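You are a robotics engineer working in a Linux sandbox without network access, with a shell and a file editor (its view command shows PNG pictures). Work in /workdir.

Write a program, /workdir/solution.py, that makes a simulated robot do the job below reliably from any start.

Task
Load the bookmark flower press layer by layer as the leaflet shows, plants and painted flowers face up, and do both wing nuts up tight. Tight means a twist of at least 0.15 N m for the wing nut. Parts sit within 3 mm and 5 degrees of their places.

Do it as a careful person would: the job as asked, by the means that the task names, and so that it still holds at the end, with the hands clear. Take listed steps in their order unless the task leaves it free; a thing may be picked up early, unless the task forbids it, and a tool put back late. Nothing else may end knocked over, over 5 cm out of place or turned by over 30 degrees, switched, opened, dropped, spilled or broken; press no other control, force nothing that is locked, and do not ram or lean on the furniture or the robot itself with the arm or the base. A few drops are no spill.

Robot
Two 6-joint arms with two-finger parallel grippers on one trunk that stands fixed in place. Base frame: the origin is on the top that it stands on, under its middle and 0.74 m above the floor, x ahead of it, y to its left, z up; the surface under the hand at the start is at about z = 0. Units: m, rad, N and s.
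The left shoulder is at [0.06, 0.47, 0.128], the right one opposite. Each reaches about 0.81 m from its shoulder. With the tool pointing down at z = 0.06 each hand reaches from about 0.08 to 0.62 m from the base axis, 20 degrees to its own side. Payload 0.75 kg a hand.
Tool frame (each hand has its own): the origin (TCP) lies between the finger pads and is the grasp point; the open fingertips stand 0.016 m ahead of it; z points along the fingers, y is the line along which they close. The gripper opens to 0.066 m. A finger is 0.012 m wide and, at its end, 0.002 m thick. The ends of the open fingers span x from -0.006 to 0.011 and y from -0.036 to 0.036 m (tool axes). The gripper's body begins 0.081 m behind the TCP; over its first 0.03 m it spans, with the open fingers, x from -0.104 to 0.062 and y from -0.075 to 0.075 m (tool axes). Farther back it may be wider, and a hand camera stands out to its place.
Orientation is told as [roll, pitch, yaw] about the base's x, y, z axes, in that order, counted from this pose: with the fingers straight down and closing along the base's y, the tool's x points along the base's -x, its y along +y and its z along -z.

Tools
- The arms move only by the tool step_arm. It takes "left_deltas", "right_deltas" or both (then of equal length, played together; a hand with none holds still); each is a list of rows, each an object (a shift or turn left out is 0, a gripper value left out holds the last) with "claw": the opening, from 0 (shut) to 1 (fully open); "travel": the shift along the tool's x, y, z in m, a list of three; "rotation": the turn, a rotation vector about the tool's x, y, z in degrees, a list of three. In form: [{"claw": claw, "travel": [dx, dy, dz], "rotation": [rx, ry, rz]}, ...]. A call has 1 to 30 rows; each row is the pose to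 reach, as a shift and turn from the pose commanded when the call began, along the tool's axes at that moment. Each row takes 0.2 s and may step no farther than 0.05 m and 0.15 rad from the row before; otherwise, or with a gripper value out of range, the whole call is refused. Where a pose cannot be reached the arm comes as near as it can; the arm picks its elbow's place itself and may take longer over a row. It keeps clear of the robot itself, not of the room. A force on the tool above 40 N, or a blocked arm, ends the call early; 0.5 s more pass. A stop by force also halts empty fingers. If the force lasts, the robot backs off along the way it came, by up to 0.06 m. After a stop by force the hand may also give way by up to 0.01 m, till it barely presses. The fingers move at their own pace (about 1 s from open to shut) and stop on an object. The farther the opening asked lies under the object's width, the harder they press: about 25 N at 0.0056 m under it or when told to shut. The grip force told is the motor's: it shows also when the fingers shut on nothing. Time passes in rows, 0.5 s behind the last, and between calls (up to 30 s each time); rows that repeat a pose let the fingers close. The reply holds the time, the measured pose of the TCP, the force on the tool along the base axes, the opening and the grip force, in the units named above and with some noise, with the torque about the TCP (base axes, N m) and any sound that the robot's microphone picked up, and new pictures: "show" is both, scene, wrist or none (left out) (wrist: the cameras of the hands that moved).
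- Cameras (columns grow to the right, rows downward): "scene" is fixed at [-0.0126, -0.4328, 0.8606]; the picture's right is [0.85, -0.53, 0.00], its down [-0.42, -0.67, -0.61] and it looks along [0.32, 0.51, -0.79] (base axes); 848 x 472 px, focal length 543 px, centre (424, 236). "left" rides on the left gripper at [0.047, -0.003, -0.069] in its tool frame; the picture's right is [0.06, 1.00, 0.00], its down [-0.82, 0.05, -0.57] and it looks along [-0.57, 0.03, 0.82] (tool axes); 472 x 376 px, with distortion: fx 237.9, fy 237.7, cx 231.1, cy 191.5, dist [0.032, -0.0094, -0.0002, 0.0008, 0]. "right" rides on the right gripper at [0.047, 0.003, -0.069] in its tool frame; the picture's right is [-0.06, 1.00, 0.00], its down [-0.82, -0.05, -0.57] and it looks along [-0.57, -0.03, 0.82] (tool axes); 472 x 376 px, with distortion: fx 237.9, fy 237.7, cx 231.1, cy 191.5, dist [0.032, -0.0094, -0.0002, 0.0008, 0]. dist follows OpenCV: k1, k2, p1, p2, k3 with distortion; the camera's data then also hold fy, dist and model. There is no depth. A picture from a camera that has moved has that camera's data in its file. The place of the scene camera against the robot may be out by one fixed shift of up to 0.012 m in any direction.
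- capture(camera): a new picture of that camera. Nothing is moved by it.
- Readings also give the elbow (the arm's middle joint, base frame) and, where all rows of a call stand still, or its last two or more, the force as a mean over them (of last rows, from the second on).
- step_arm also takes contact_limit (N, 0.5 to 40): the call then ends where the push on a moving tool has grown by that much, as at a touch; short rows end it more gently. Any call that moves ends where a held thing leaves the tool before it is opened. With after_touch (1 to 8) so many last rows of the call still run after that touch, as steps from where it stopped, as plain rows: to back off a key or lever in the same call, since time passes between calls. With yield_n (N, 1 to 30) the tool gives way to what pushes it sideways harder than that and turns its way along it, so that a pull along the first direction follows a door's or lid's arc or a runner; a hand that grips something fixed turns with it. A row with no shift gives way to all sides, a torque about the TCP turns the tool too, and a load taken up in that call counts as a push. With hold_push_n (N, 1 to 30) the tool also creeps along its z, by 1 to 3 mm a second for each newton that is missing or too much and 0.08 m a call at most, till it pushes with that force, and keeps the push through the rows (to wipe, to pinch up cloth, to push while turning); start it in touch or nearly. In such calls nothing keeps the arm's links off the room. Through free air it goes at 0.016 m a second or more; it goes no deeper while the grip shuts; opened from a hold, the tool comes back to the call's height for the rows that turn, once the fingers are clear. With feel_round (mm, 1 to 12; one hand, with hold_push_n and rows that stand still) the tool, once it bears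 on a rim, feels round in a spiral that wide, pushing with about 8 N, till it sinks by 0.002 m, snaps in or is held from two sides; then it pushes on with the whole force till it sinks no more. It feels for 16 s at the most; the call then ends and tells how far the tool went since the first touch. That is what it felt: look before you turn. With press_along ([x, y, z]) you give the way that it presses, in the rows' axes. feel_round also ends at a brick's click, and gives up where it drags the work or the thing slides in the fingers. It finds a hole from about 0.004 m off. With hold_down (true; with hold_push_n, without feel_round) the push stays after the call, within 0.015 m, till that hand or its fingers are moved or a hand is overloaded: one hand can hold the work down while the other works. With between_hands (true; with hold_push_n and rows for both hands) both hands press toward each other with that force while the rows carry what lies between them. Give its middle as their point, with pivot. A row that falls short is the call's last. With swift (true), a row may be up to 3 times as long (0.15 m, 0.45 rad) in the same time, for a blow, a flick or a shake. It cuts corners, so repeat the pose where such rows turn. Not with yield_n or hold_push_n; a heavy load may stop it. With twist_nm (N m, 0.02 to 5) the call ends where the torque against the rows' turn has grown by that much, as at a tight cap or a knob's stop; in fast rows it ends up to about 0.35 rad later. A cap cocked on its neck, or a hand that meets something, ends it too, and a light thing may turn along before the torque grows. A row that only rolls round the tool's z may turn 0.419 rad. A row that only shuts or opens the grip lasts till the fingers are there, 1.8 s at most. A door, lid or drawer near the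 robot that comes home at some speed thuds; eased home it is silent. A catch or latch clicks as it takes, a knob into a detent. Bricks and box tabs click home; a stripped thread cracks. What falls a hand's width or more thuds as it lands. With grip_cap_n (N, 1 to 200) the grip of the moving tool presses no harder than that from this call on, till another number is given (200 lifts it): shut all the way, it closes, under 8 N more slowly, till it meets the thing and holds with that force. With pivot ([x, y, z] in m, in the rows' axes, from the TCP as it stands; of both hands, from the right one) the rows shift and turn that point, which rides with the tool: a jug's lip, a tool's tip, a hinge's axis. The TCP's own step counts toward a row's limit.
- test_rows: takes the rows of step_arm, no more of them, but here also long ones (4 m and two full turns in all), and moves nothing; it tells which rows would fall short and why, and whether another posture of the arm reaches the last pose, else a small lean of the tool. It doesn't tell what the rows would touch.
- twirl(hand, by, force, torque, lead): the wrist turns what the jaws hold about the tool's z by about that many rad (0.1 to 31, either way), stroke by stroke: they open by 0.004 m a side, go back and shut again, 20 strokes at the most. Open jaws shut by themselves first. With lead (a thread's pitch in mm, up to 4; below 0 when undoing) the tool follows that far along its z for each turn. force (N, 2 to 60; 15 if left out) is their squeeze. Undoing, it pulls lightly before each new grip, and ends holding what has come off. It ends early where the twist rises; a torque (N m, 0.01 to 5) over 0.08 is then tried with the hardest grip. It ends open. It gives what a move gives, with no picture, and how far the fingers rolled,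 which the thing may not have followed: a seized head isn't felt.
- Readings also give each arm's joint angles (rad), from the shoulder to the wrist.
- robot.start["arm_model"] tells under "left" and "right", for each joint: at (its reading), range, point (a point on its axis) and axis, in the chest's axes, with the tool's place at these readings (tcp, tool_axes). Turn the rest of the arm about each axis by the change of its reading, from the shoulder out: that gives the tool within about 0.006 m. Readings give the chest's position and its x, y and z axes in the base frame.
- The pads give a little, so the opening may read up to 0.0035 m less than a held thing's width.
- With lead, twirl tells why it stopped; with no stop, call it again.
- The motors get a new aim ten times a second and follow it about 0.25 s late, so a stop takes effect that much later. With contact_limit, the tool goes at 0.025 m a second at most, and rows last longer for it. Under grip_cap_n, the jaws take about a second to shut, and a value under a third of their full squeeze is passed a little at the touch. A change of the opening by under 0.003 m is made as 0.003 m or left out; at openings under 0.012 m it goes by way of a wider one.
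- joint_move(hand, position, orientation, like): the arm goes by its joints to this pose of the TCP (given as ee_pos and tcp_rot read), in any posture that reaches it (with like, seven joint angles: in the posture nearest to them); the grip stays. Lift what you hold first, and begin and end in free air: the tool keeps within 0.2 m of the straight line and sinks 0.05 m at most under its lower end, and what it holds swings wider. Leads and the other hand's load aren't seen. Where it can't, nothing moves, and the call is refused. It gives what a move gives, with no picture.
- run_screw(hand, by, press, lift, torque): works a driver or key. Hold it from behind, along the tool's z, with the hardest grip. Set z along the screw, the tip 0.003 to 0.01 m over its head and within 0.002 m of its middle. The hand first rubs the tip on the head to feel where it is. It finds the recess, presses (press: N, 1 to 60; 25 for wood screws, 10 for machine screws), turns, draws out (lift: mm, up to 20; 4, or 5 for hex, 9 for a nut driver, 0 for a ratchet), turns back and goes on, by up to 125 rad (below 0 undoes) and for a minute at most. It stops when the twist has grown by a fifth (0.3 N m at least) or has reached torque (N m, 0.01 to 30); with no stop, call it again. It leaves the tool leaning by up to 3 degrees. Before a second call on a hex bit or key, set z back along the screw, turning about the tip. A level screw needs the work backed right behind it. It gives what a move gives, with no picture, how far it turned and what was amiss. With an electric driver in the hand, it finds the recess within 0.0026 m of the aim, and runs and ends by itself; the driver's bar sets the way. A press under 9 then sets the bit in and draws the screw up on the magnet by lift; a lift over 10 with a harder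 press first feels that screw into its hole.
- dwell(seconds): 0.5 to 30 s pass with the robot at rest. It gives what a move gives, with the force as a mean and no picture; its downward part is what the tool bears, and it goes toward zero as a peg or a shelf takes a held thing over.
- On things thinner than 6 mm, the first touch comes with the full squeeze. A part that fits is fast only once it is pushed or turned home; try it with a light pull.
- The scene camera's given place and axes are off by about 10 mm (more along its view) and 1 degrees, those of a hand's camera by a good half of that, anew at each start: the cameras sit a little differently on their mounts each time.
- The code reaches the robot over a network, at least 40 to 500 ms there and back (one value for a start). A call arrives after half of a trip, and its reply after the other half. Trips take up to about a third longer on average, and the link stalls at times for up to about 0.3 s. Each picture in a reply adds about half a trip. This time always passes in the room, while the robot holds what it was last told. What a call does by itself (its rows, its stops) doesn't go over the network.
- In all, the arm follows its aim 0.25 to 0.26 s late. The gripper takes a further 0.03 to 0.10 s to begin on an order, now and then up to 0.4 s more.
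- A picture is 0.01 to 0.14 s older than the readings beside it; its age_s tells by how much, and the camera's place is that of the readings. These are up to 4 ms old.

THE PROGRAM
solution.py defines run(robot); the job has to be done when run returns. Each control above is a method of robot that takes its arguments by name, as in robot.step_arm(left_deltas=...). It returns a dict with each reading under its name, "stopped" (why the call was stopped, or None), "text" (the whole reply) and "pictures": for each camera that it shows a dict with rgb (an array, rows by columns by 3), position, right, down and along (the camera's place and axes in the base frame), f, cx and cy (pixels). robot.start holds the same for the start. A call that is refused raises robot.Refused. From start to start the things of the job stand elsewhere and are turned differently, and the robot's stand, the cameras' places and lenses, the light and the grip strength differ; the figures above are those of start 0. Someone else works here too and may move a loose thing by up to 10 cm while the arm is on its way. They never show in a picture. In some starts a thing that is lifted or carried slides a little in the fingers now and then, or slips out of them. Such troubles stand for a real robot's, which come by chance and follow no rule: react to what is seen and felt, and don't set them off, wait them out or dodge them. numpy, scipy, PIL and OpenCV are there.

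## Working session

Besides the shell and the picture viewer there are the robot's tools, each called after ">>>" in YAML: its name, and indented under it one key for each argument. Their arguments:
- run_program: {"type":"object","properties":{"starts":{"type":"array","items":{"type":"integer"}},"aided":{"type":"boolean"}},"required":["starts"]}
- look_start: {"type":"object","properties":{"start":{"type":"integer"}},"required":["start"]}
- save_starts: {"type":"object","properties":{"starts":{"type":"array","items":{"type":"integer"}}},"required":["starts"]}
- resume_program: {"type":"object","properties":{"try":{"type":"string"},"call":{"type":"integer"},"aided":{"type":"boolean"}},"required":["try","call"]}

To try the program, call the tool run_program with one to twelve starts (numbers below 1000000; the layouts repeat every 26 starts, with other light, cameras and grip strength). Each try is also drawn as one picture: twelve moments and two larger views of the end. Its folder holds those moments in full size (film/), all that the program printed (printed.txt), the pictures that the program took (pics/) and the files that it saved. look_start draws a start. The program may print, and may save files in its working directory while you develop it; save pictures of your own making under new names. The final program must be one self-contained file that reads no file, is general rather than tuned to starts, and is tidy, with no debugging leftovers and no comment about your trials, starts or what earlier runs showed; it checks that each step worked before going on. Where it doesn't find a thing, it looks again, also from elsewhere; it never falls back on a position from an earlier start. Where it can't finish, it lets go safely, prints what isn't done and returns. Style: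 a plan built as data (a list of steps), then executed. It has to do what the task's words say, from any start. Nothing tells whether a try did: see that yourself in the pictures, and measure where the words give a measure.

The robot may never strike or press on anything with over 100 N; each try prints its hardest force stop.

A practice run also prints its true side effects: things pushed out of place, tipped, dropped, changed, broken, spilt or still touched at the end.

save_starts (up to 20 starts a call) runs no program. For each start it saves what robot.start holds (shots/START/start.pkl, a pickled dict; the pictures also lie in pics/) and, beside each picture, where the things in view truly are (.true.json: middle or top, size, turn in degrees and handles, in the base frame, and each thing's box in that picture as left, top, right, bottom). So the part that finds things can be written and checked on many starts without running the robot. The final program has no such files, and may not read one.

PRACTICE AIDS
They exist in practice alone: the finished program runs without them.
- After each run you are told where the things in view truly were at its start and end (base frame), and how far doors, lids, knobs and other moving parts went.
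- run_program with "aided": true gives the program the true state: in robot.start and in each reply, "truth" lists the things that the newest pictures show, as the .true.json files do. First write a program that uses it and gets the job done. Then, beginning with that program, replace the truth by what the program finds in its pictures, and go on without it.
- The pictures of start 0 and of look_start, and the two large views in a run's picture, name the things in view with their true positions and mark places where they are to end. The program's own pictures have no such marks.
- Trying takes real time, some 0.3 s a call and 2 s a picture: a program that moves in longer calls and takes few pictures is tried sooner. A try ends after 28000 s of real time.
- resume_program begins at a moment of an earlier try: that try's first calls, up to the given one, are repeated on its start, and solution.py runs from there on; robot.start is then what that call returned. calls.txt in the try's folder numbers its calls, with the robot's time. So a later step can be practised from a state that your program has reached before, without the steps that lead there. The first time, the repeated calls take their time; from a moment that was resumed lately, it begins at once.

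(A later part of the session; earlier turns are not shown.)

View /workdir/tmp/a.png

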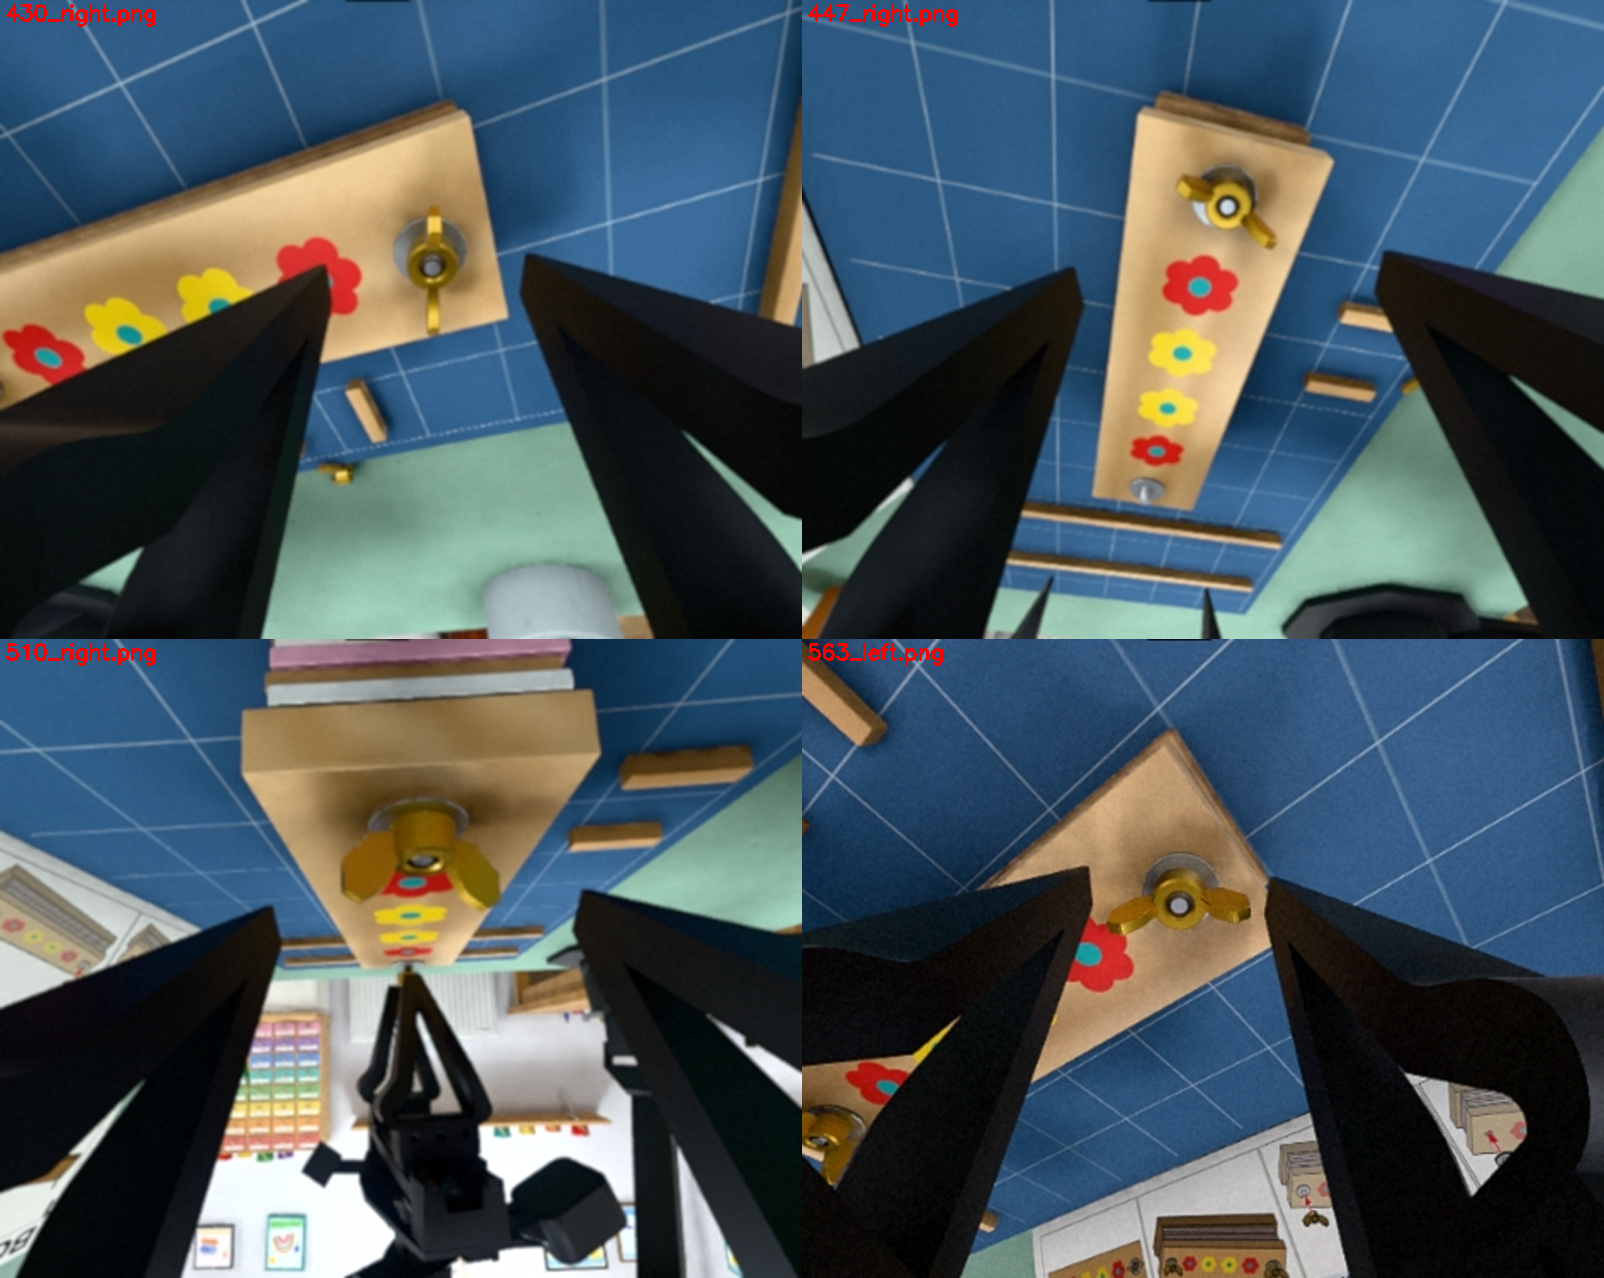

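```bash
cd /workdir; cat src/z_main.py; cat src/f_find.py; awk '{print $1,$2,$4}' runs/043_start221/calls.txt | sed -n 150,330p | tr '\n' ';'
```

```text
# ---------------------------------------------------------------- the job

RIGHT, BOTH, LEFT = -1, 0, 1
BOLTS = {RIGHT: 'the right bolt', BOTH: 'both bolts', LEFT: 'the left bolt'}

PLAN = [
    ('lay', 'card', BOTH),
    ('lay', 'pansy sheet', BOTH),
    ('lay', 'blotter', BOTH),
    ('lay', 'card', BOTH),
    ('lay', 'fern sheet', BOTH),
    ('lay', 'blotter', BOTH),
    ('lay', 'top board', BOTH),
    ('lay', 'washer', RIGHT),
    ('lay', 'washer', LEFT),
    ('fasten', 'wing nut', RIGHT),
    ('fasten', 'wing nut', LEFT),
]

MISHAPS = (Trouble, ValueError, cv2.error)


class Job(Fastener):
    """Carries the steps out, and takes a step up again after a mishap."""

    TRIES = 10

    def free_hands(self):
        """Puts down what is still held, then opens the hands and lifts them."""
        grasp, self.carried = self.carried, None
        if grasp is not None and grasp.holds:
            self.put_back(grasp)
        self.let_go()

    def get_ready(self):
        self.find_mat()
        for arm in self.arms:
            self.take_bearings(arm)

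    def carry_out(self, action, kind, end):
        self.missed = []
        for attempt in range(self.TRIES):
            try:
                self.retrying = attempt > 0
                if self.retrying:
                    self.free_hands()
                for arm in self.arms:
                    if arm.lost or attempt % 4 == 3:
                        self.use(arm)
                        self.take_bearings(arm)
                getattr(self, action)(kind, end)
                return
            except MISHAPS as trouble:
                trace('TROUBLE', trouble, '' if isinstance(trouble, Trouble) else __import__('traceback').format_exc())
                show_truth('')
                print(f'Trouble with the {kind}: {trouble}.')
        raise Trouble(f'the {kind} did not go into its place')

    def finish(self):
        """Leaves the hands open and clear of the work."""
        self.free_hands()
        for arm in self.arms:
            if arm.mount is not None:
                self.rest(arm)


def run(robot):
    job, steps = Job(robot), list(PLAN)
    try:
        job.get_ready()
        while steps:
            trace('=== STEP', steps[0])
            job.carry_out(*steps[0])
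            show_truth('press', steps[0][1])
            steps.pop(0)
            save_state(job, len(PLAN) - len(steps))
        print('The press is loaded and both wing nuts are tight.')
    except MISHAPS as trouble:
        print(f'Stopped: {trouble}. Not done:')
        for action, kind, end in steps:
            print(f'- {action} the {kind} on {BOLTS[end]}')
    try:
        job.finish()
    except MISHAPS as trouble:
        print(f'The hands may not be clear: {trouble}.')


# ---------------------------------------------------------------- finding parts

SHAPES = {'card': STRIP, 'pansy sheet': STRIP, 'blotter': STRIP, 'fern sheet': STRIP,
          'top board': BOARD, 'base': BASE, 'washer': WASHER, 'wing nut': NUT}
RAIL_TOP, BOARD_TOP = 0.017, 0.058
ON_MAT = np.array([0.01, 0.01, 1e-5, 1e-4, 1e-4, 0.1])


class Part:
    """A thing that was seen: what it is, its pose over the mat, the share of its outline that fits, and the picture."""

    def __init__(self, kind, pose, share, view, guesses=()):
        self.kind, self.shape, self.pose, self.share = kind, SHAPES[kind], pose, share
        self.view, self.guesses = view, list(guesses)

    @property
    def middle(self):
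        return apply(self.pose, np.mean(self.shape.box, 0))


def distinct(parts):
    """The parts, without those that are only a poorer fit of another."""
    parts = sorted(parts, key=lambda part: -part.share)
    return [part for rank, part in enumerate(parts)
            if all(np.linalg.norm(part.middle - better.middle) > 0.015 for better in parts[:rank])]


def materials(rgb):
    """Masks of what the colours may be made of."""
    shape = rgb.shape[:-1]
    hsv = cv2.cvtColor(np.asarray(rgb, np.float32).reshape(-1, 1, 3) / 255, cv2.COLOR_RGB2HSV).reshape(*shape, 3)
    hue, colour, light = hsv[..., 0], hsv[..., 1], hsv[..., 2]
    glaring = light > 0.88
    bleached = glaring & (np.asarray(rgb)[..., 1] > 0.96 * 255 * light)

    def hues(low, high):
        return (hue - low) % 360 < high - low

    return {'ground': is_mat(rgb) | (is_table(rgb) & (colour > 0.1) & (colour < 0.4)),
            'wood': (hues(20, np.select([bleached, glaring], [68, 59], 42)) & (colour < 0.7) & (light > 0.25)
                     & (colour > np.select([bleached, glaring], [0.04, 0.2], 0.28))),
            'pink': hues(295, 370) & (colour > np.where(glaring, 0.04, 0.12)) & (colour < 0.42) & (light > 0.35),
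            'white': (colour < 0.21) & (light > 0.42),
            'blank': glaring & (colour <= 0.04),
            'grey': (colour < 0.22) & (light > 0.25),
            'steel': (colour < 0.22) & (light > 0.25) & ~is_table(rgb),
            'green': (hues(75, 150) & (colour > 0.28)) | (hues(68, 120) & (colour > 0.15) & glaring),
            'violet': (hues(250, 345) & (colour > 0.42) & (light > 0.3)) | (hues(250, 303) & (colour > 0.2) & glaring),
            'brass': hues(39, 68) & (colour > 0.62) & (light > 0.14),
            'paint': (((hues(-15, 14) | hues(45, 65)) & (colour > 0.6) & (light > 0.4))
                      | (hues(-15, 14) & (colour > 0.3) & glaring))}


class TopView:
    """A picture laid out flat at one height, as seen from above."""

    def __init__(self, view, z, step, reach):
        height = view.pose[2, 3] - z
        self.middle = view.pose[:2, 3] + 0.8 * height * view.pose[:2, 2]
        self.step, self.size = step, 2 * int(min(reach, 2.2 * height) / step)
        self.spots = self.place(np.stack(np.meshgrid(*[np.arange(self.size)] * 2), -1))
        points = np.concatenate([self.spots, np.full((self.size, self.size, 1), z)], -1)
        pixels = view.project(points).astype(np.float32)
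        self.rgb = cv2.remap(view.rgb, pixels[..., 0], pixels[..., 1], cv2.INTER_LINEAR)
        self.clear = view.clear(pixels) & (apply(inverse(view.pose), points)[..., 2] > 0.02)
        self.clear &= np.linalg.norm(self.spots - view.pose[:2, 3], axis=-1) < 2.6 * height

    def place(self, cells):
        return self.middle + (np.asarray(cells) - self.size / 2) * self.step

    def oblongs(self, evidence, half):
        """Places and yaws of oblongs of this size; evidence is above zero on them and below it on the ground."""
        image = np.dstack([evidence, np.maximum(evidence, 0)]).astype(np.float32) * self.clear[..., None]
        inner = tuple(int(n) | 1 for n in 2 * half / self.step)
        outer = tuple(n + 2 * int(0.008 / self.step) for n in inner)
        best, yaws = np.zeros(evidence.shape, np.float32), np.zeros(evidence.shape)
        for yaw in range(0, 180, 5):
            matrix = cv2.getRotationMatrix2D((self.size / 2, self.size / 2), yaw, 1)
            turned = cv2.warpAffine(image, matrix, evidence.shape)
            inside = cv2.boxFilter(turned, -1, inner, normalize=False, borderType=cv2.BORDER_CONSTANT)
            around = cv2.boxFilter(turned[..., 1], -1, outer, normalize=False, borderType=cv2.BORDER_CONSTANT)
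            score = (inside[..., 0] - 1.5 * (around - inside[..., 1])) / np.prod(inner)
            score = cv2.warpAffine(score, matrix, evidence.shape, flags=cv2.WARP_INVERSE_MAP | cv2.INTER_LINEAR)
            yaws[score > best] = np.radians(yaw)
            best = np.maximum(best, score)
        found = []
        while best.max() > 0.25 and len(found) < 5:
            at = np.unravel_index(best.argmax(), best.shape)
            found.append((*self.spots[at], yaws[at]))
            local = (self.spots - self.spots[at]) @ turn([0, 0, yaws[at]])[:2, :2]
            best[(np.abs(local) < half * [1.7, 1.5]).all(-1)] = 0
        return found


def shares_on(view, points):
    """How much of the points shows, and the shares of the materials there."""
    pixels = view.project(points)
    shown = view.clear(pixels) & (apply(inverse(view.pose), points)[:, 2] > 0.02)
    masks = materials(sample(view.rgb, pixels))
    return shown.mean(), {name: (mask & shown).sum() / max(shown.sum(), 1) for name, mask in masks.items()}


def is_grained(view, pose):
    """Whether a slab's face is streaked along its length, as wood is and card is not."""
    x, y = np.meshgrid(np.linspace(-0.06, 0.06, 32), np.linspace(-0.021, 0.021, 15), indexing='ij')
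    pixels = view.project(apply(pose, np.stack([x, y, 0 * x], -1))).reshape(8, 4, 15, 2)
    whole = view.clear(pixels).all((1, 2))
    if whole.sum() < 3:
        return False
    profiles = np.log(sample(view.rgb, pixels[whole]).sum(-1).mean(1) + 1).T
    smooth = np.vander(y[0], 3) @ np.polyfit(y[0], profiles, 2)
    return np.median((profiles - smooth).std(0)) > 0.035


def slab_kind(view, pose):
    """What a slab is, told by its face; None where too little of it shows."""
    shown, share = shares_on(view, apply(pose, STRIP.face()))
    if shown < 0.5:
        return None
    if share['white'] > 0.35 and max(share['green'], share['violet']) > 0.04:
        return 'fern sheet' if share['green'] > share['violet'] else 'pansy sheet'
    if share['pink'] > 0.75 or (share['white'] > 0.5 and share['pink'] + share['blank'] > 0.97):
        return 'blotter'
    if share['wood'] + share['blank'] > 0.5 and share['paint'] > 0.03:
        return 'top board'
    return 'card' if share['wood'] > 0.8 else None


def has_bolts(view, pose, stack_top):
    """Whether a slab at this pose has the bolts standing on it."""
    press = flat_frame(*pose[:2, 3], BASE_TOP, yaw_of(pose))
    looks = [shares_on(view, apply(press, shaft)) for shaft in Bolts(stack_top).shafts()]
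    return any(shown > 0.5 and share['grey'] > 0.6 for shown, share in looks)


def fit_lying(views, shape, guess):
    """The pose of a flat part that lies still, laid level where it is so, and the share of its outline that fits."""
    pose, share, cover = fit_outline(views, shape, guess, np.array([0.01, 0.01, 0.008, 0.08, 0.08, 0.1]))
    levels = np.array([BOARD_TOP, RAIL_TOP, MAT_TOP, 0.0]) + shape.height
    level = levels[np.abs(levels - pose[2, 3]).argmin()]
    if abs(level - pose[2, 3]) < 0.002 + 3 * np.sqrt(cover[2, 2]):
        eye = views[0].pose[:3, 3]
        middle = eye + (pose[:3, 3] - eye) * (level - eye[2]) / (pose[2, 3] - eye[2])
        flat, flat_share, _ = fit_outline(views, shape, flat_frame(*middle, yaw_of(pose)),
                                          np.array([0.005, 0.005, 1e-5, 1e-4, 1e-4, 0.05]), (5, 3, 2, 1.5))
        if flat_share > share - 0.08:
            return flat, flat_share
    return pose, share


def fit_leaning(views, shape, guess):
    """Like fit_lying, but the part may also lean steeply against something."""
    pose, share = fit_lying(views, shape, guess)
    if share > 0.88:
        return pose, share
    if shape is WASHER:
        spread, reaches = np.array([0.01, 0.01, 0.008, 0.4, 0.4, 0.4]), (10, 6, 3, 2, 1.5)
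        starts = [frame(turn(0.7 * way), guess[:3, 3]) for way in circle(8)[0]]
    else:
        spread, reaches = np.array([0.02, 0.02, 0.02, 0.3, 0.15, 0.15]), (24, 16, 10, 6, 3, 2, 1.5)
        starts = [guess @ frame(turn([roll, pitch, 0])) for roll in (0, 0.5, -0.5) for pitch in (0, 0.2, -0.2)]
    fits = [fit_outline(views, shape, start, spread, reaches, guess)[:2] for start in starts]
    leaning = max(fits, key=lambda fit: fit[1])
    return leaning if leaning[1] > share + 0.12 and leaning[0][2, 2] > 0.1 else (pose, share)


def fit_held(view, shape, held):
    """How a part sits in the fingers, searched from how it sat before, and the share of its outline that fits."""
    pinch = frame(None, (0.003, 0, 0.011))
    if shape is WASHER:
        spread, pitches, enough = np.array([0.001, 0.001, 0.001, 0.03, 0.2, 0.02]), (0, -0.3, 0.3, -0.6, 0.6), 0.9
    else:
        spread, pitches, enough = np.array([0.004, 0.001, 0.005, 0.03, 0.06, 0.02]), (0, 0.12, -0.12, 0.26, -0.26), 0.7
    fits = []
    for slide in ((0, 0, 0), (0, 0, 0.003), (-0.006, 0, 0.002), (0.006, 0, 0.002)):
        for pitch in pitches:
            guess = view.tool @ pinch @ frame(turn([0, pitch, 0]), slide) @ inverse(pinch) @ held
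            pose, share, _ = fit_outline([view], shape, guess, spread * (1 + any(slide)), (8, 4, 2, 1.5), view.tool)
            fits.append((inverse(view.tool) @ pose, share))
            if share > enough:
                break
        best = max(fits, key=lambda fit: fit[1] - 0.15 * angle_between(fit[0][:3, 2], held[:3, 2]))
        if best[1] > 0.7:
            break
    return best


def slab_guesses(view, z):
    above = TopView(view, z, 0.002, 0.42)
    masks = materials(above.rgb)
    faces = (masks['wood'] | masks['paint'], masks['pink'], masks['white'] | masks['green'] | masks['violet'])
    return [flat_frame(x, y, z, yaw) for face in faces
            for x, y, yaw in above.oblongs(1.0 * face - (masks['ground'] & ~face), STRIP.half + 0.001)]


def find_slabs(view, floor, fit=fit_lying):
    """The boards and sheets that a picture shows lying at about this height."""
    parts = []
    for guess in slab_guesses(view, floor + 0.008):
        kind = slab_kind(view, guess)
        if kind is None:
            continue
        pose, share = fit([view], SHAPES[kind], guess)
        if share > 0.6 and -0.002 < pose[2, 3] < 0.09 and slab_kind(view, pose) == kind:
            if kind != 'card' or not is_grained(view, pose):
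                parts.append(Part(kind, pose, share, view))
    return distinct(parts)


def find_leaning_slabs(view, floor):
    return distinct(find_slabs(view, floor, fit_leaning) + find_slabs(view, floor + 0.02, fit_leaning))


def find_presses(view, kind, stack_top):
    """The poses at which a picture shows the press with this kind of layer on top."""
    for guess in slab_guesses(view, stack_top):
        if slab_kind(view, guess) == ('card' if kind == 'base' else kind):
            pose, share, _ = fit_outline([view], SHAPES[kind], guess, ON_MAT)
            if share > 0.5 and has_bolts(view, pose, stack_top):
                yield flat_frame(*pose[:2, 3], BASE_TOP, np.pi / 2 + wrap(yaw_of(pose) - np.pi / 2, np.pi))


def is_washer(view, pose):
    """Whether the picture shows steel where a washer at this pose would be, but not in its hole or round it."""
    hole, face, around = (shares_on(view, apply(pose, radius * circle(32)[0]))[1]['steel']
                          for radius in (0.0012, 0.0068, 0.014))
    return hole < 0.7 and face > 0.8 and around < 0.4


def find_washers(view, floor, fit=fit_lying, least=0.55):
    above = TopView(view, floor + 0.004, 0.001, 0.25)
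    grey = np.float32(materials(above.rgb)['steel'] & above.clear)
    radius = np.hypot(*np.meshgrid(*[np.arange(-16, 17)] * 2))
    face, around = (radius > 4) & (radius < 8.6), (radius > 12) & (radius < 16)
    score = cv2.filter2D(grey, -1, np.float32(face / face.sum() - around / around.sum()))
    parts = []
    for _ in range(6):
        at = np.unravel_index(score.argmax(), score.shape)
        if score[at] < least:
            break
        score[np.linalg.norm(above.spots - above.spots[at], axis=-1) < 0.015] = 0
        pose, share = fit([view], WASHER, flat_frame(*above.spots[at], floor + 0.004, 0))
        if share > 0.6 and -0.004 < pose[2, 3] < 0.07 and is_washer(view, pose):
            parts.append(Part('washer', pose, share, view))
    return parts


def find_leaning_washers(view, floor):
    return find_washers(view, floor, fit_leaning, 0.3)


NUT_SPREAD = np.array([0.006, 0.006, 0.006, 0.3, 0.3, 0.3])


def brass_blobs(view):
    """For each patch of brass its pixels: as they are, and with the pale glare that adjoins them."""
    soft = cv2.GaussianBlur(view.rgb, (0, 0), 0.7)
    brass = materials(soft)['brass'] & (view.hidden == 0)
    patches, count = ndimage.label(ndimage.binary_dilation(brass, iterations=2))
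    warm, _ = ndimage.label(brass | ((brassiness(soft) > 0.2) & (view.hidden == 0)))
    for number in range(1, count + 1):
        patch = brass & (patches == number)
        if patch.sum() >= 15:
            yield [np.argwhere(mask)[:, ::-1].astype(float) for mask in (patch, np.isin(warm, warm[patch]))]


def fit_nut(views, guesses):
    """The best of the fits from these guesses: the pose and the share of its outline that fits."""
    fits = [fit_outline(views, NUT, guess, NUT_SPREAD, (6, 4, 3, 2, 2))[:2] for guess in guesses]
    return max(fits, key=lambda fit: fit[1], default=(None, 0.0))


def is_brass(view, pose):
    """Whether the picture is brass-coloured where a nut at this pose would show."""
    colours = view.rgb[(NUT.mask(view, pose) > 0) & (view.hidden == 0)]
    least = np.where(brassiness(colours) > 0.6, 0.57, 0.645)
    yellow = (colours[:, 1] - colours[:, 2] > least * (colours[:, 0] - colours[:, 2])) & (brassiness(colours) > 0.2)
    return len(colours) > 20 and yellow.mean() > 0.45


def find_nuts(view, floor):
    parts = []
    for blobs in brass_blobs(view):
        if np.linalg.norm(view.on_level(blobs[0].mean(0), floor) - view.pose[:3, 3]) < 0.42:
            guesses = [guess for blob in blobs for guess in NUT.guesses(view, blob, floor, 4)]
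            pose, share = fit_nut([view], guesses)
            if share > 0.55 and is_brass(view, pose):
                parts.append(Part('wing nut', pose, share, view, guesses))
    return distinct(parts)
150 244.1 step_arm;151 246.3 step_arm;152 248.1 step_arm;153 251.7 step_arm;154 253.4 step_arm;155 254.8 step_arm;156 256.0 step_arm;157 257.0 step_arm;158 257.9 step_arm;159 258.0 capture;160 259.8 step_arm;161 259.8 capture;162 261.4 step_arm;163 262.5 step_arm;164 264.1 step_arm;165 265.9 step_arm;166 267.2 step_arm;167 268.4 step_arm;168 269.6 step_arm;169 273.2 step_arm;170 277.0 step_arm;171 285.0 step_arm;172 286.2 step_arm;173 287.4 step_arm;174 296.4 step_arm;175 297.6 step_arm;176 298.9 step_arm;177 307.3 step_arm;178 308.5 step_arm;179 312.1 step_arm;180 314.1 step_arm;181 321.5 step_arm;182 323.5 step_arm;183 338.1 step_arm;184 345.5 step_arm;185 346.7 step_arm;186 347.9 step_arm;187 356.2 step_arm;188 357.4 step_arm;189 358.7 step_arm;190 365.6 step_arm;191 372.6 step_arm;192 373.8 step_arm;193 374.8 step_arm;194 376.1 step_arm;195 377.1 step_arm;196 378.7 step_arm;197 380.5 step_arm;198 383.2 step_arm;199 384.9 step_arm;200 386.5 step_arm;201 387.7 step_arm;202 388.6 step_arm;203 389.6 step_arm;204 390.6 step_arm;205 391.6 step_arm;206 392.6 step_arm;207 393.5 step_arm;208 394.5 step_arm;209 395.5 step_arm;210 396.5 step_arm;211 396.5 capture;212 398.3 step_arm;213 399.9 step_arm;214 401.4 step_arm;215 401.5 capture;216 403.1 step_arm;217 404.2 step_arm;218 405.6 step_arm;219 407.2 step_arm;220 411.9 step_arm;221 414.1 step_arm;222 415.3 step_arm;223 416.9 step_arm;224 417.9 step_arm;225 418.9 step_arm;226 419.8 step_arm;227 420.8 step_arm;228 422.4 step_arm;229 424.2 step_arm;230 427.1 step_arm;231 428.8 step_arm;232 430.8 step_arm;233 431.9 step_arm;234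 432.9 step_arm;235 433.9 step_arm;236 433.9 capture;237 435.7 step_arm;238 435.7 capture;239 437.3 step_arm;240 438.6 step_arm;241 442.0 step_arm;242 445.0 step_arm;243 447.4 step_arm;244 448.6 step_arm;245 450.1 step_arm;246 451.1 step_arm;247 452.1 step_arm;248 453.9 step_arm;249 455.6 step_arm;250 458.6 step_arm;251 460.1 step_arm;252 462.1 step_arm;253 463.3 step_arm;254 464.3 step_arm;255 465.3 step_arm;256 466.2 step_arm;257 467.2 step_arm;258 468.2 step_arm;259 469.2 step_arm;260 470.2 step_arm;261 471.1 step_arm;262 472.1 step_arm;263 473.1 step_arm;264 474.1 step_arm;265 475.1 step_arm;266 476.2 step_arm;267 476.3 capture;268 478.0 step_arm;269 478.1 capture;270 479.6 step_arm;271 481.2 step_arm;272 484.1 step_arm;273 490.1 step_arm;274 493.5 step_arm;275 496.5 step_arm;276 505.4 step_arm;277 506.6 step_arm;278 508.1 step_arm;279 509.1 step_arm;280 511.3 step_arm;281 513.1 step_arm;282 520.5 step_arm;283 522.9 step_arm;284 523.8 step_arm;285 524.8 step_arm;286 525.8 step_arm;287 527.2 step_arm;288 528.5 step_arm;289 530.5 step_arm;290 537.5 step_arm;291 540.4 step_arm;292 545.9 step_arm;293 547.1 step_arm;294 548.5 step_arm;295 550.2 step_arm;296 552.0 step_arm;297 556.6 step_arm;298 558.6 step_arm;299 559.8 step_arm;300 559.9 capture;301 561.6 step_arm;302 561.7 capture;303 567.0 step_arm;304 568.6 step_arm;305 573.8 step_arm;306 575.0 step_arm;307 576.0 step_arm;308 577.5 step_arm;309 578.5 step_arm;310 579.5 step_arm;311 580.5 step_arm;312 581.6 step_arm;313 583.2 step_arm;314 584.0 step_arm;315 584.2 capture;316 587.1 step_arm;317 593.8 step_arm;318 593.9 capture;319 597.0 step_arm;320 598.1 step_arm;321 598.9 step_arm;322 605.1 step_arm;323 605.1 capture;324 608.7 step_arm;325 611.8 step_arm;326 611.9 capture;327 615.0 step_arm;328 618.2 step_arm;329 618.2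 capture;330 622.2 step_arm;
```

```bash
cd /workdir; cat src/w_debug.py; cat build.sh; cat final.py; cat exp/t_go.py; ls runs/043_start221/pics | grep png | tr '\n' ' '
```

```text
import os
import pickle

DEBUG = {'calls': 0, 'log': None, 'views': 0, 'time': 0}


def trace(*words, view=None):
    if DEBUG.get('offline'):
        return
    if DEBUG['log'] is None:
        DEBUG['log'] = open('trace.txt', 'w', buffering=1)
        os.makedirs('views', exist_ok=True)
    text = ' '.join(np.array2string(w, precision=1 if np.abs(w).max() > 0.9 else 3, suppress_small=True, max_line_width=300)
                    if isinstance(w, np.ndarray) and w.size else str(w) for w in words)
    if view is not None:
        DEBUG['views'] += 1
        view.number = DEBUG['views']
        state = dict(view.__dict__, rgb=view.rgb.astype(np.uint8), hidden=np.packbits(view.hidden))
        pickle.dump(state, open('views/%03d.pkl' % DEBUG['views'], 'wb'))
        text = 'v%d ' % DEBUG['views'] + text
    DEBUG['log'].write('c%d t%.0f %s\n' % (DEBUG['calls'], DEBUG['time'], text))


def record(control, arguments, reply):
    DEBUG['calls'] += 1
    DEBUG['time'] = reply.get('time', 0)
    if 'truth' in reply:
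        DEBUG['truth'] = reply['truth']
    plain = ('_ee_pos', '_tcp_rot', '_contact_force', '_torque', '_finger_gap', '_grip_force', '_joint angles', '_elbow',
             'chest ', 'time:', 'joints allow', 'pictures', '_mean force', 'truth', 'taken')
    extra = [line for line in reply['text'].split('\n') if line and not any(p in line[:30] for p in plain)]
    if extra or reply['stopped']:
        trace('NOTE', control, reply['stopped'], extra)


def show_truth(*names):
    for t in DEBUG.get('truth', []):
        if any(n in t['name'] for n in names):
            trace('   TRUTH', t['name'], t['centre'], t.get('yaw'), t.get('tilt'), {k: v for k, v in t.items() if k not in ('name', 'centre', 'yaw', 'tilt', 'size', 'box', 'foot_top_z')} or '')


class _Saver(pickle.Pickler):
    def persistent_id(self, obj):
        if obj is self.robot:
            return 'robot'
        for name, value in globals().items():
            if value is obj and name.isupper() and not isinstance(obj, (int, float, str, tuple, list, dict, np.ndarray)):
                return name
        if isinstance(obj, type) and globals().get(obj.__name__) is obj and obj.__name__ != 'Rotation':
            return obj.__name__
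        return None


def save_state(job, label):
    with open('state_%s.pkl' % label, 'wb') as file:
        saver = _Saver(file)
        saver.robot = job.rig.robot
        saver.dump((DEBUG['calls'], job))
    trace('STATE', label, 'saved at call', DEBUG['calls'])


def load_state(robot, path):
    class Loader_(pickle.Unpickler):
        def persistent_load(self, name):
            return robot if name == 'robot' else globals()[name]
    DEBUG['calls'], job = Loader_(open(path, 'rb')).load()
    return job


def trace_joints(arm, rows):
    if DEBUG.get('offline'):
        return
    if 'jlog' not in DEBUG:
        DEBUG['jlog'] = open('joints.txt', 'w', buffering=1)
    last = DEBUG.get('last' + arm.hand, (arm.aim, arm.joints))
    DEBUG['last' + arm.hand] = (arm.aim.copy(), arm.joints.copy())
    f = lambda v: ' '.join('%6.1f' % x for x in v * 1e3)
    DEBUG['jlog'].write('c%d %s n%d daim %s | dq %s | lag %s | sag %s | gap %.1f F %s\n' % (DEBUG['calls'], arm.hand[0], len(rows), f(arm.aim - last[0]), f(arm.joints - last[1]), f(arm.aim - arm.joints), f(arm.sag), arm.gap * 1e3, arm.force))
#!/bin/bash
cat /workdir/src/[a-w]_*.py ${1:-/workdir/src/z_main.py} > /workdir/solution.py
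import glob,re,ast,sys
text=''.join(open(f).read() for f in sorted(glob.glob('/workdir/src/[a-v]_*.py'))+['/workdir/src/z_main.py'])
lines=[l for l in text.split('\n') if not re.match(r'\s*(trace|record|trace_joints|show_truth|save_state)\(',l)]
text='\n'.join(lines)
out=sys.argv[1] if len(sys.argv)>1 else '/workdir/solution.py'
open(out,'w').write(text)
tree=ast.parse(text)
for n,l in enumerate(lines,1):
    if len(l)>120: print('long',n,l.strip()[:90])
for fn in ast.walk(tree):
    if isinstance(fn,ast.FunctionDef):
        st={n.id for n in ast.walk(fn) if isinstance(n,ast.Name) and isinstance(n.ctx,ast.Store)}|{a.arg for a in fn.args.args}
        ld={n.id for n in ast.walk(fn) if isinstance(n,ast.Name) and isinstance(n.ctx,ast.Load)}
        if st-ld-{'_','self'}: print('unused in',fn.name,st-ld-{'_','self'})
used={n.id for n in ast.walk(tree) if isinstance(n,ast.Name) and isinstance(n.ctx,ast.Load)}|{n.attr for n in ast.walk(tree) if isinstance(n,ast.Attribute) and isinstance(n.ctx,ast.Load)}
for n in ast.walk(tree):
    if isinstance(n,(ast.FunctionDef,ast.ClassDef)) and n.name not in used and not n.name.startswith('__'): print('never used',n.name)
    if isinstance(n,ast.Attribute) and isinstance(n.ctx,ast.Store) and n.attr not in used: print('attr never read',n.attr)
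    if isinstance(n,(ast.Module,ast.ClassDef)):
        for s in n.body:
            if isinstance(s,ast.Assign):
                for t in ast.walk(s):
                    if isinstance(t,ast.Name) and isinstance(t.ctx,ast.Store) and t.id not in used: print('const never read',t.id)
import builtins
defined={n.id for n in ast.walk(tree) if isinstance(n,ast.Name) and isinstance(n.ctx,ast.Store)}|{n.name for n in ast.walk(tree) if isinstance(n,(ast.FunctionDef,ast.ClassDef,ast.ExceptHandler))}|{a.arg for a in ast.walk(tree) if isinstance(a,ast.arg)}|{(a.asname or a.name) for a in ast.walk(tree) if isinstance(a,ast.alias)}|set(dir(builtins))
print('undefined',{n.id for n in ast.walk(tree) if isinstance(n,ast.Name)}-defined, len(lines),'lines')


# ---------------------------------------------------------------- the job

RIGHT, BOTH, LEFT = -1, 0, 1
BOLTS = {RIGHT: 'the right bolt', BOTH: 'both bolts', LEFT: 'the left bolt'}

PLAN = [
    ('lay', 'card', BOTH),
    ('lay', 'pansy sheet', BOTH),
    ('lay', 'blotter', BOTH),
    ('lay', 'card', BOTH),
    ('lay', 'fern sheet', BOTH),
    ('lay', 'blotter', BOTH),
    ('lay', 'top board', BOTH),
    ('lay', 'washer', RIGHT),
    ('lay', 'washer', LEFT),
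    ('fasten', 'wing nut', RIGHT),
    ('fasten', 'wing nut', LEFT),
]

MISHAPS = (Trouble, ValueError, cv2.error)


class Job(Fastener):
    """Carries the steps out, and takes a step up again after a mishap."""

    TRIES = 10

    def free_hands(self):
        """Puts down what is still held, then opens the hands and lifts them."""
        grasp, self.carried = self.carried, None
        if grasp is not None and grasp.holds:
            self.put_back(grasp)
        self.let_go()

    def get_ready(self):
        self.find_mat()
        for arm in self.arms:
            self.take_bearings(arm)

    def carry_out(self, action, kind, end):
        self.missed = []
        for attempt in range(self.TRIES):
            try:
                self.retrying = attempt > 0
                if self.retrying:
                    self.free_hands()
                for arm in self.arms:
                    if arm.lost or attempt % 4 == 3:
                        self.use(arm)
                        self.take_bearings(arm)
                getattr(self, action)(kind, end)
                return
            except MISHAPS as trouble:
                trace('TROUBLE', trouble, '' if isinstance(trouble, Trouble) else __import__('traceback').format_exc())
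                show_truth('')
                print(f'Trouble with the {kind}: {trouble}.')
        raise Trouble(f'the {kind} did not go into its place')

    def finish(self):
        """Leaves the hands open and clear of the work."""
        self.free_hands()
        for arm in self.arms:
            if arm.mount is not None:
                self.rest(arm)


def run(robot):
    import glob, re
    best = None
    for run in glob.glob('/workdir/runs/04*'):
        if not os.path.exists(run + '/trace.txt') or not os.path.exists(run + '/calls.txt'):
            continue
        times = {int(l.split()[0]): float(l.split()[1]) for l in open(run + '/calls.txt') if l[:1].isdigit()}
        for label, call in re.findall(r'STATE (\d+) saved at call (\d+)', open(run + '/trace.txt').read()):
            if int(call) in times:
                job = None
                miss = abs(times[int(call)] - robot.start['time'])
                if miss < 3:
                    job = load_state(robot, f'{run}/state_{label}.pkl')
                    miss = sum(np.abs(arm.told[:3, 3] - robot.start[arm.hand + '_ee_pos']).sum() for arm in job.arms)
                    if best is None or miss < best[0]:
                        best = (miss, run, int(label))
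    print(best)
    job = load_state(robot, f'{best[1]}/state_{best[2]}.pkl')
    job.trims = {arm: -0.0003 for arm in job.arms}
    for step in PLAN[best[2]:]:
        trace('=== STEP', step)
        job.carry_out(*step)
    job.finish()
000_left.png 000_right.png 000_scene.png 002_left.png 004_right.png 005_left.png 007_right.png 010_left.png 011_left.png 013_left.png 023_left.png 024_left.png 027_left.png 031_left.png 033_left.png 039_left.png 042_right.png 043_right.png 051_right.png 052_right.png 055_right.png 062_right.png 064_right.png 070_right.png 072_right.png 073_right.png 080_right.png 081_right.png 084_right.png 088_right.png 089_right.png 092_right.png 097_right.png 099_right.png 100_right.png 105_right.png 106_right.png 109_right.png 112_right.png 116_right.png 118_right.png 120_right.png 135_right.png 137_right.png 141_right.png 144_left.png 145_left.png 151_left.png 152_left.png 154_left.png 166_left.png 168_left.png 173_left.png 174_left.png 175_left.png 182_left.png 183_left.png 186_left.png 190_left.png 192_left.png 196_left.png 202_right.png 206_right.png 209_right.png 214_left.png 216_right.png 217_right.png 221_right.png 225_right.png 226_right.png 227_right.png 234_right.png 235_right.png 237_right.png 249_right.png 253_right.png 257_right.png 258_right.png 259_right.png 268_right.png 269_right.png 271_right.png 275_right.png 277_right.png 279_right.png 282_left.png 283_left.png 289_left.png 290_left.png 292_left.png 308_left.png 310_left.png 312_left.png 313_left.png 315_right.png 317_right.png 318_right.png 323_right.png 324_right.png 332_right.png 333_right.png 334_right.png 335_right.png 340_right.png 341_right.png 342_right.png 344_right.png 346_right.png 347_right.png 349_left.png 360_right.png 361_right.png 363_right.png 364_right.png 368_right.png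 369_right.png 372_right.png 373_right.png 375_right.png 376_right.png 378_right.png 379_right.png 383_right.png 384_right.png 387_right.png 388_right.png 390_right.png 391_right.png 395_right.png 396_right.png 398_right.png 399_right.png 405_right.png 406_right.png 415_right.png 416_right.png 432_right.png 436_left.png 437_left.png 438_left.png 450_left.png 451_left.png 456_left.png 457_left.png 458_left.png 459_left.png 465_left.png 466_left.png 467_left.png 474_left.png 476_left.png 477_left.png 479_right.png 486_left.png 487_left.png 490_left.png 491_left.png 496_left.png 497_left.png 501_left.png 502_left.png 506_left.png 507_left.png 512_left.png 513_left.png 518_left.png 519_left.png 521_left.png 522_left.png 526_left.png 527_left.png 529_left.png 530_left.png 534_left.png 535_left.png 538_left.png 539_left.png 542_left.png 543_left.png 560_left.png 
```

```bash
cd /workdir; python - <<'E'
import cv2,glob,numpy as np
fs=[f for f in sorted(glob.glob('runs/043_start221/pics/*.png')) if 166<=int(f.split('/')[-1][:3])<=227]
ims=[]
for f in fs:
    im=cv2.resize(cv2.imread(f),(378,301)); cv2.putText(im,f.split('/')[-1],(5,20),0,.7,(0,0,255),2); ims.append(im)
while len(ims)%5: ims.append(ims[0]*0)
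cv2.imwrite('tmp/a.png',np.vstack([np.hstack(ims[i:i+5]) for i in range(0,len(ims),5)]))
E
```

```text
(no output)
```

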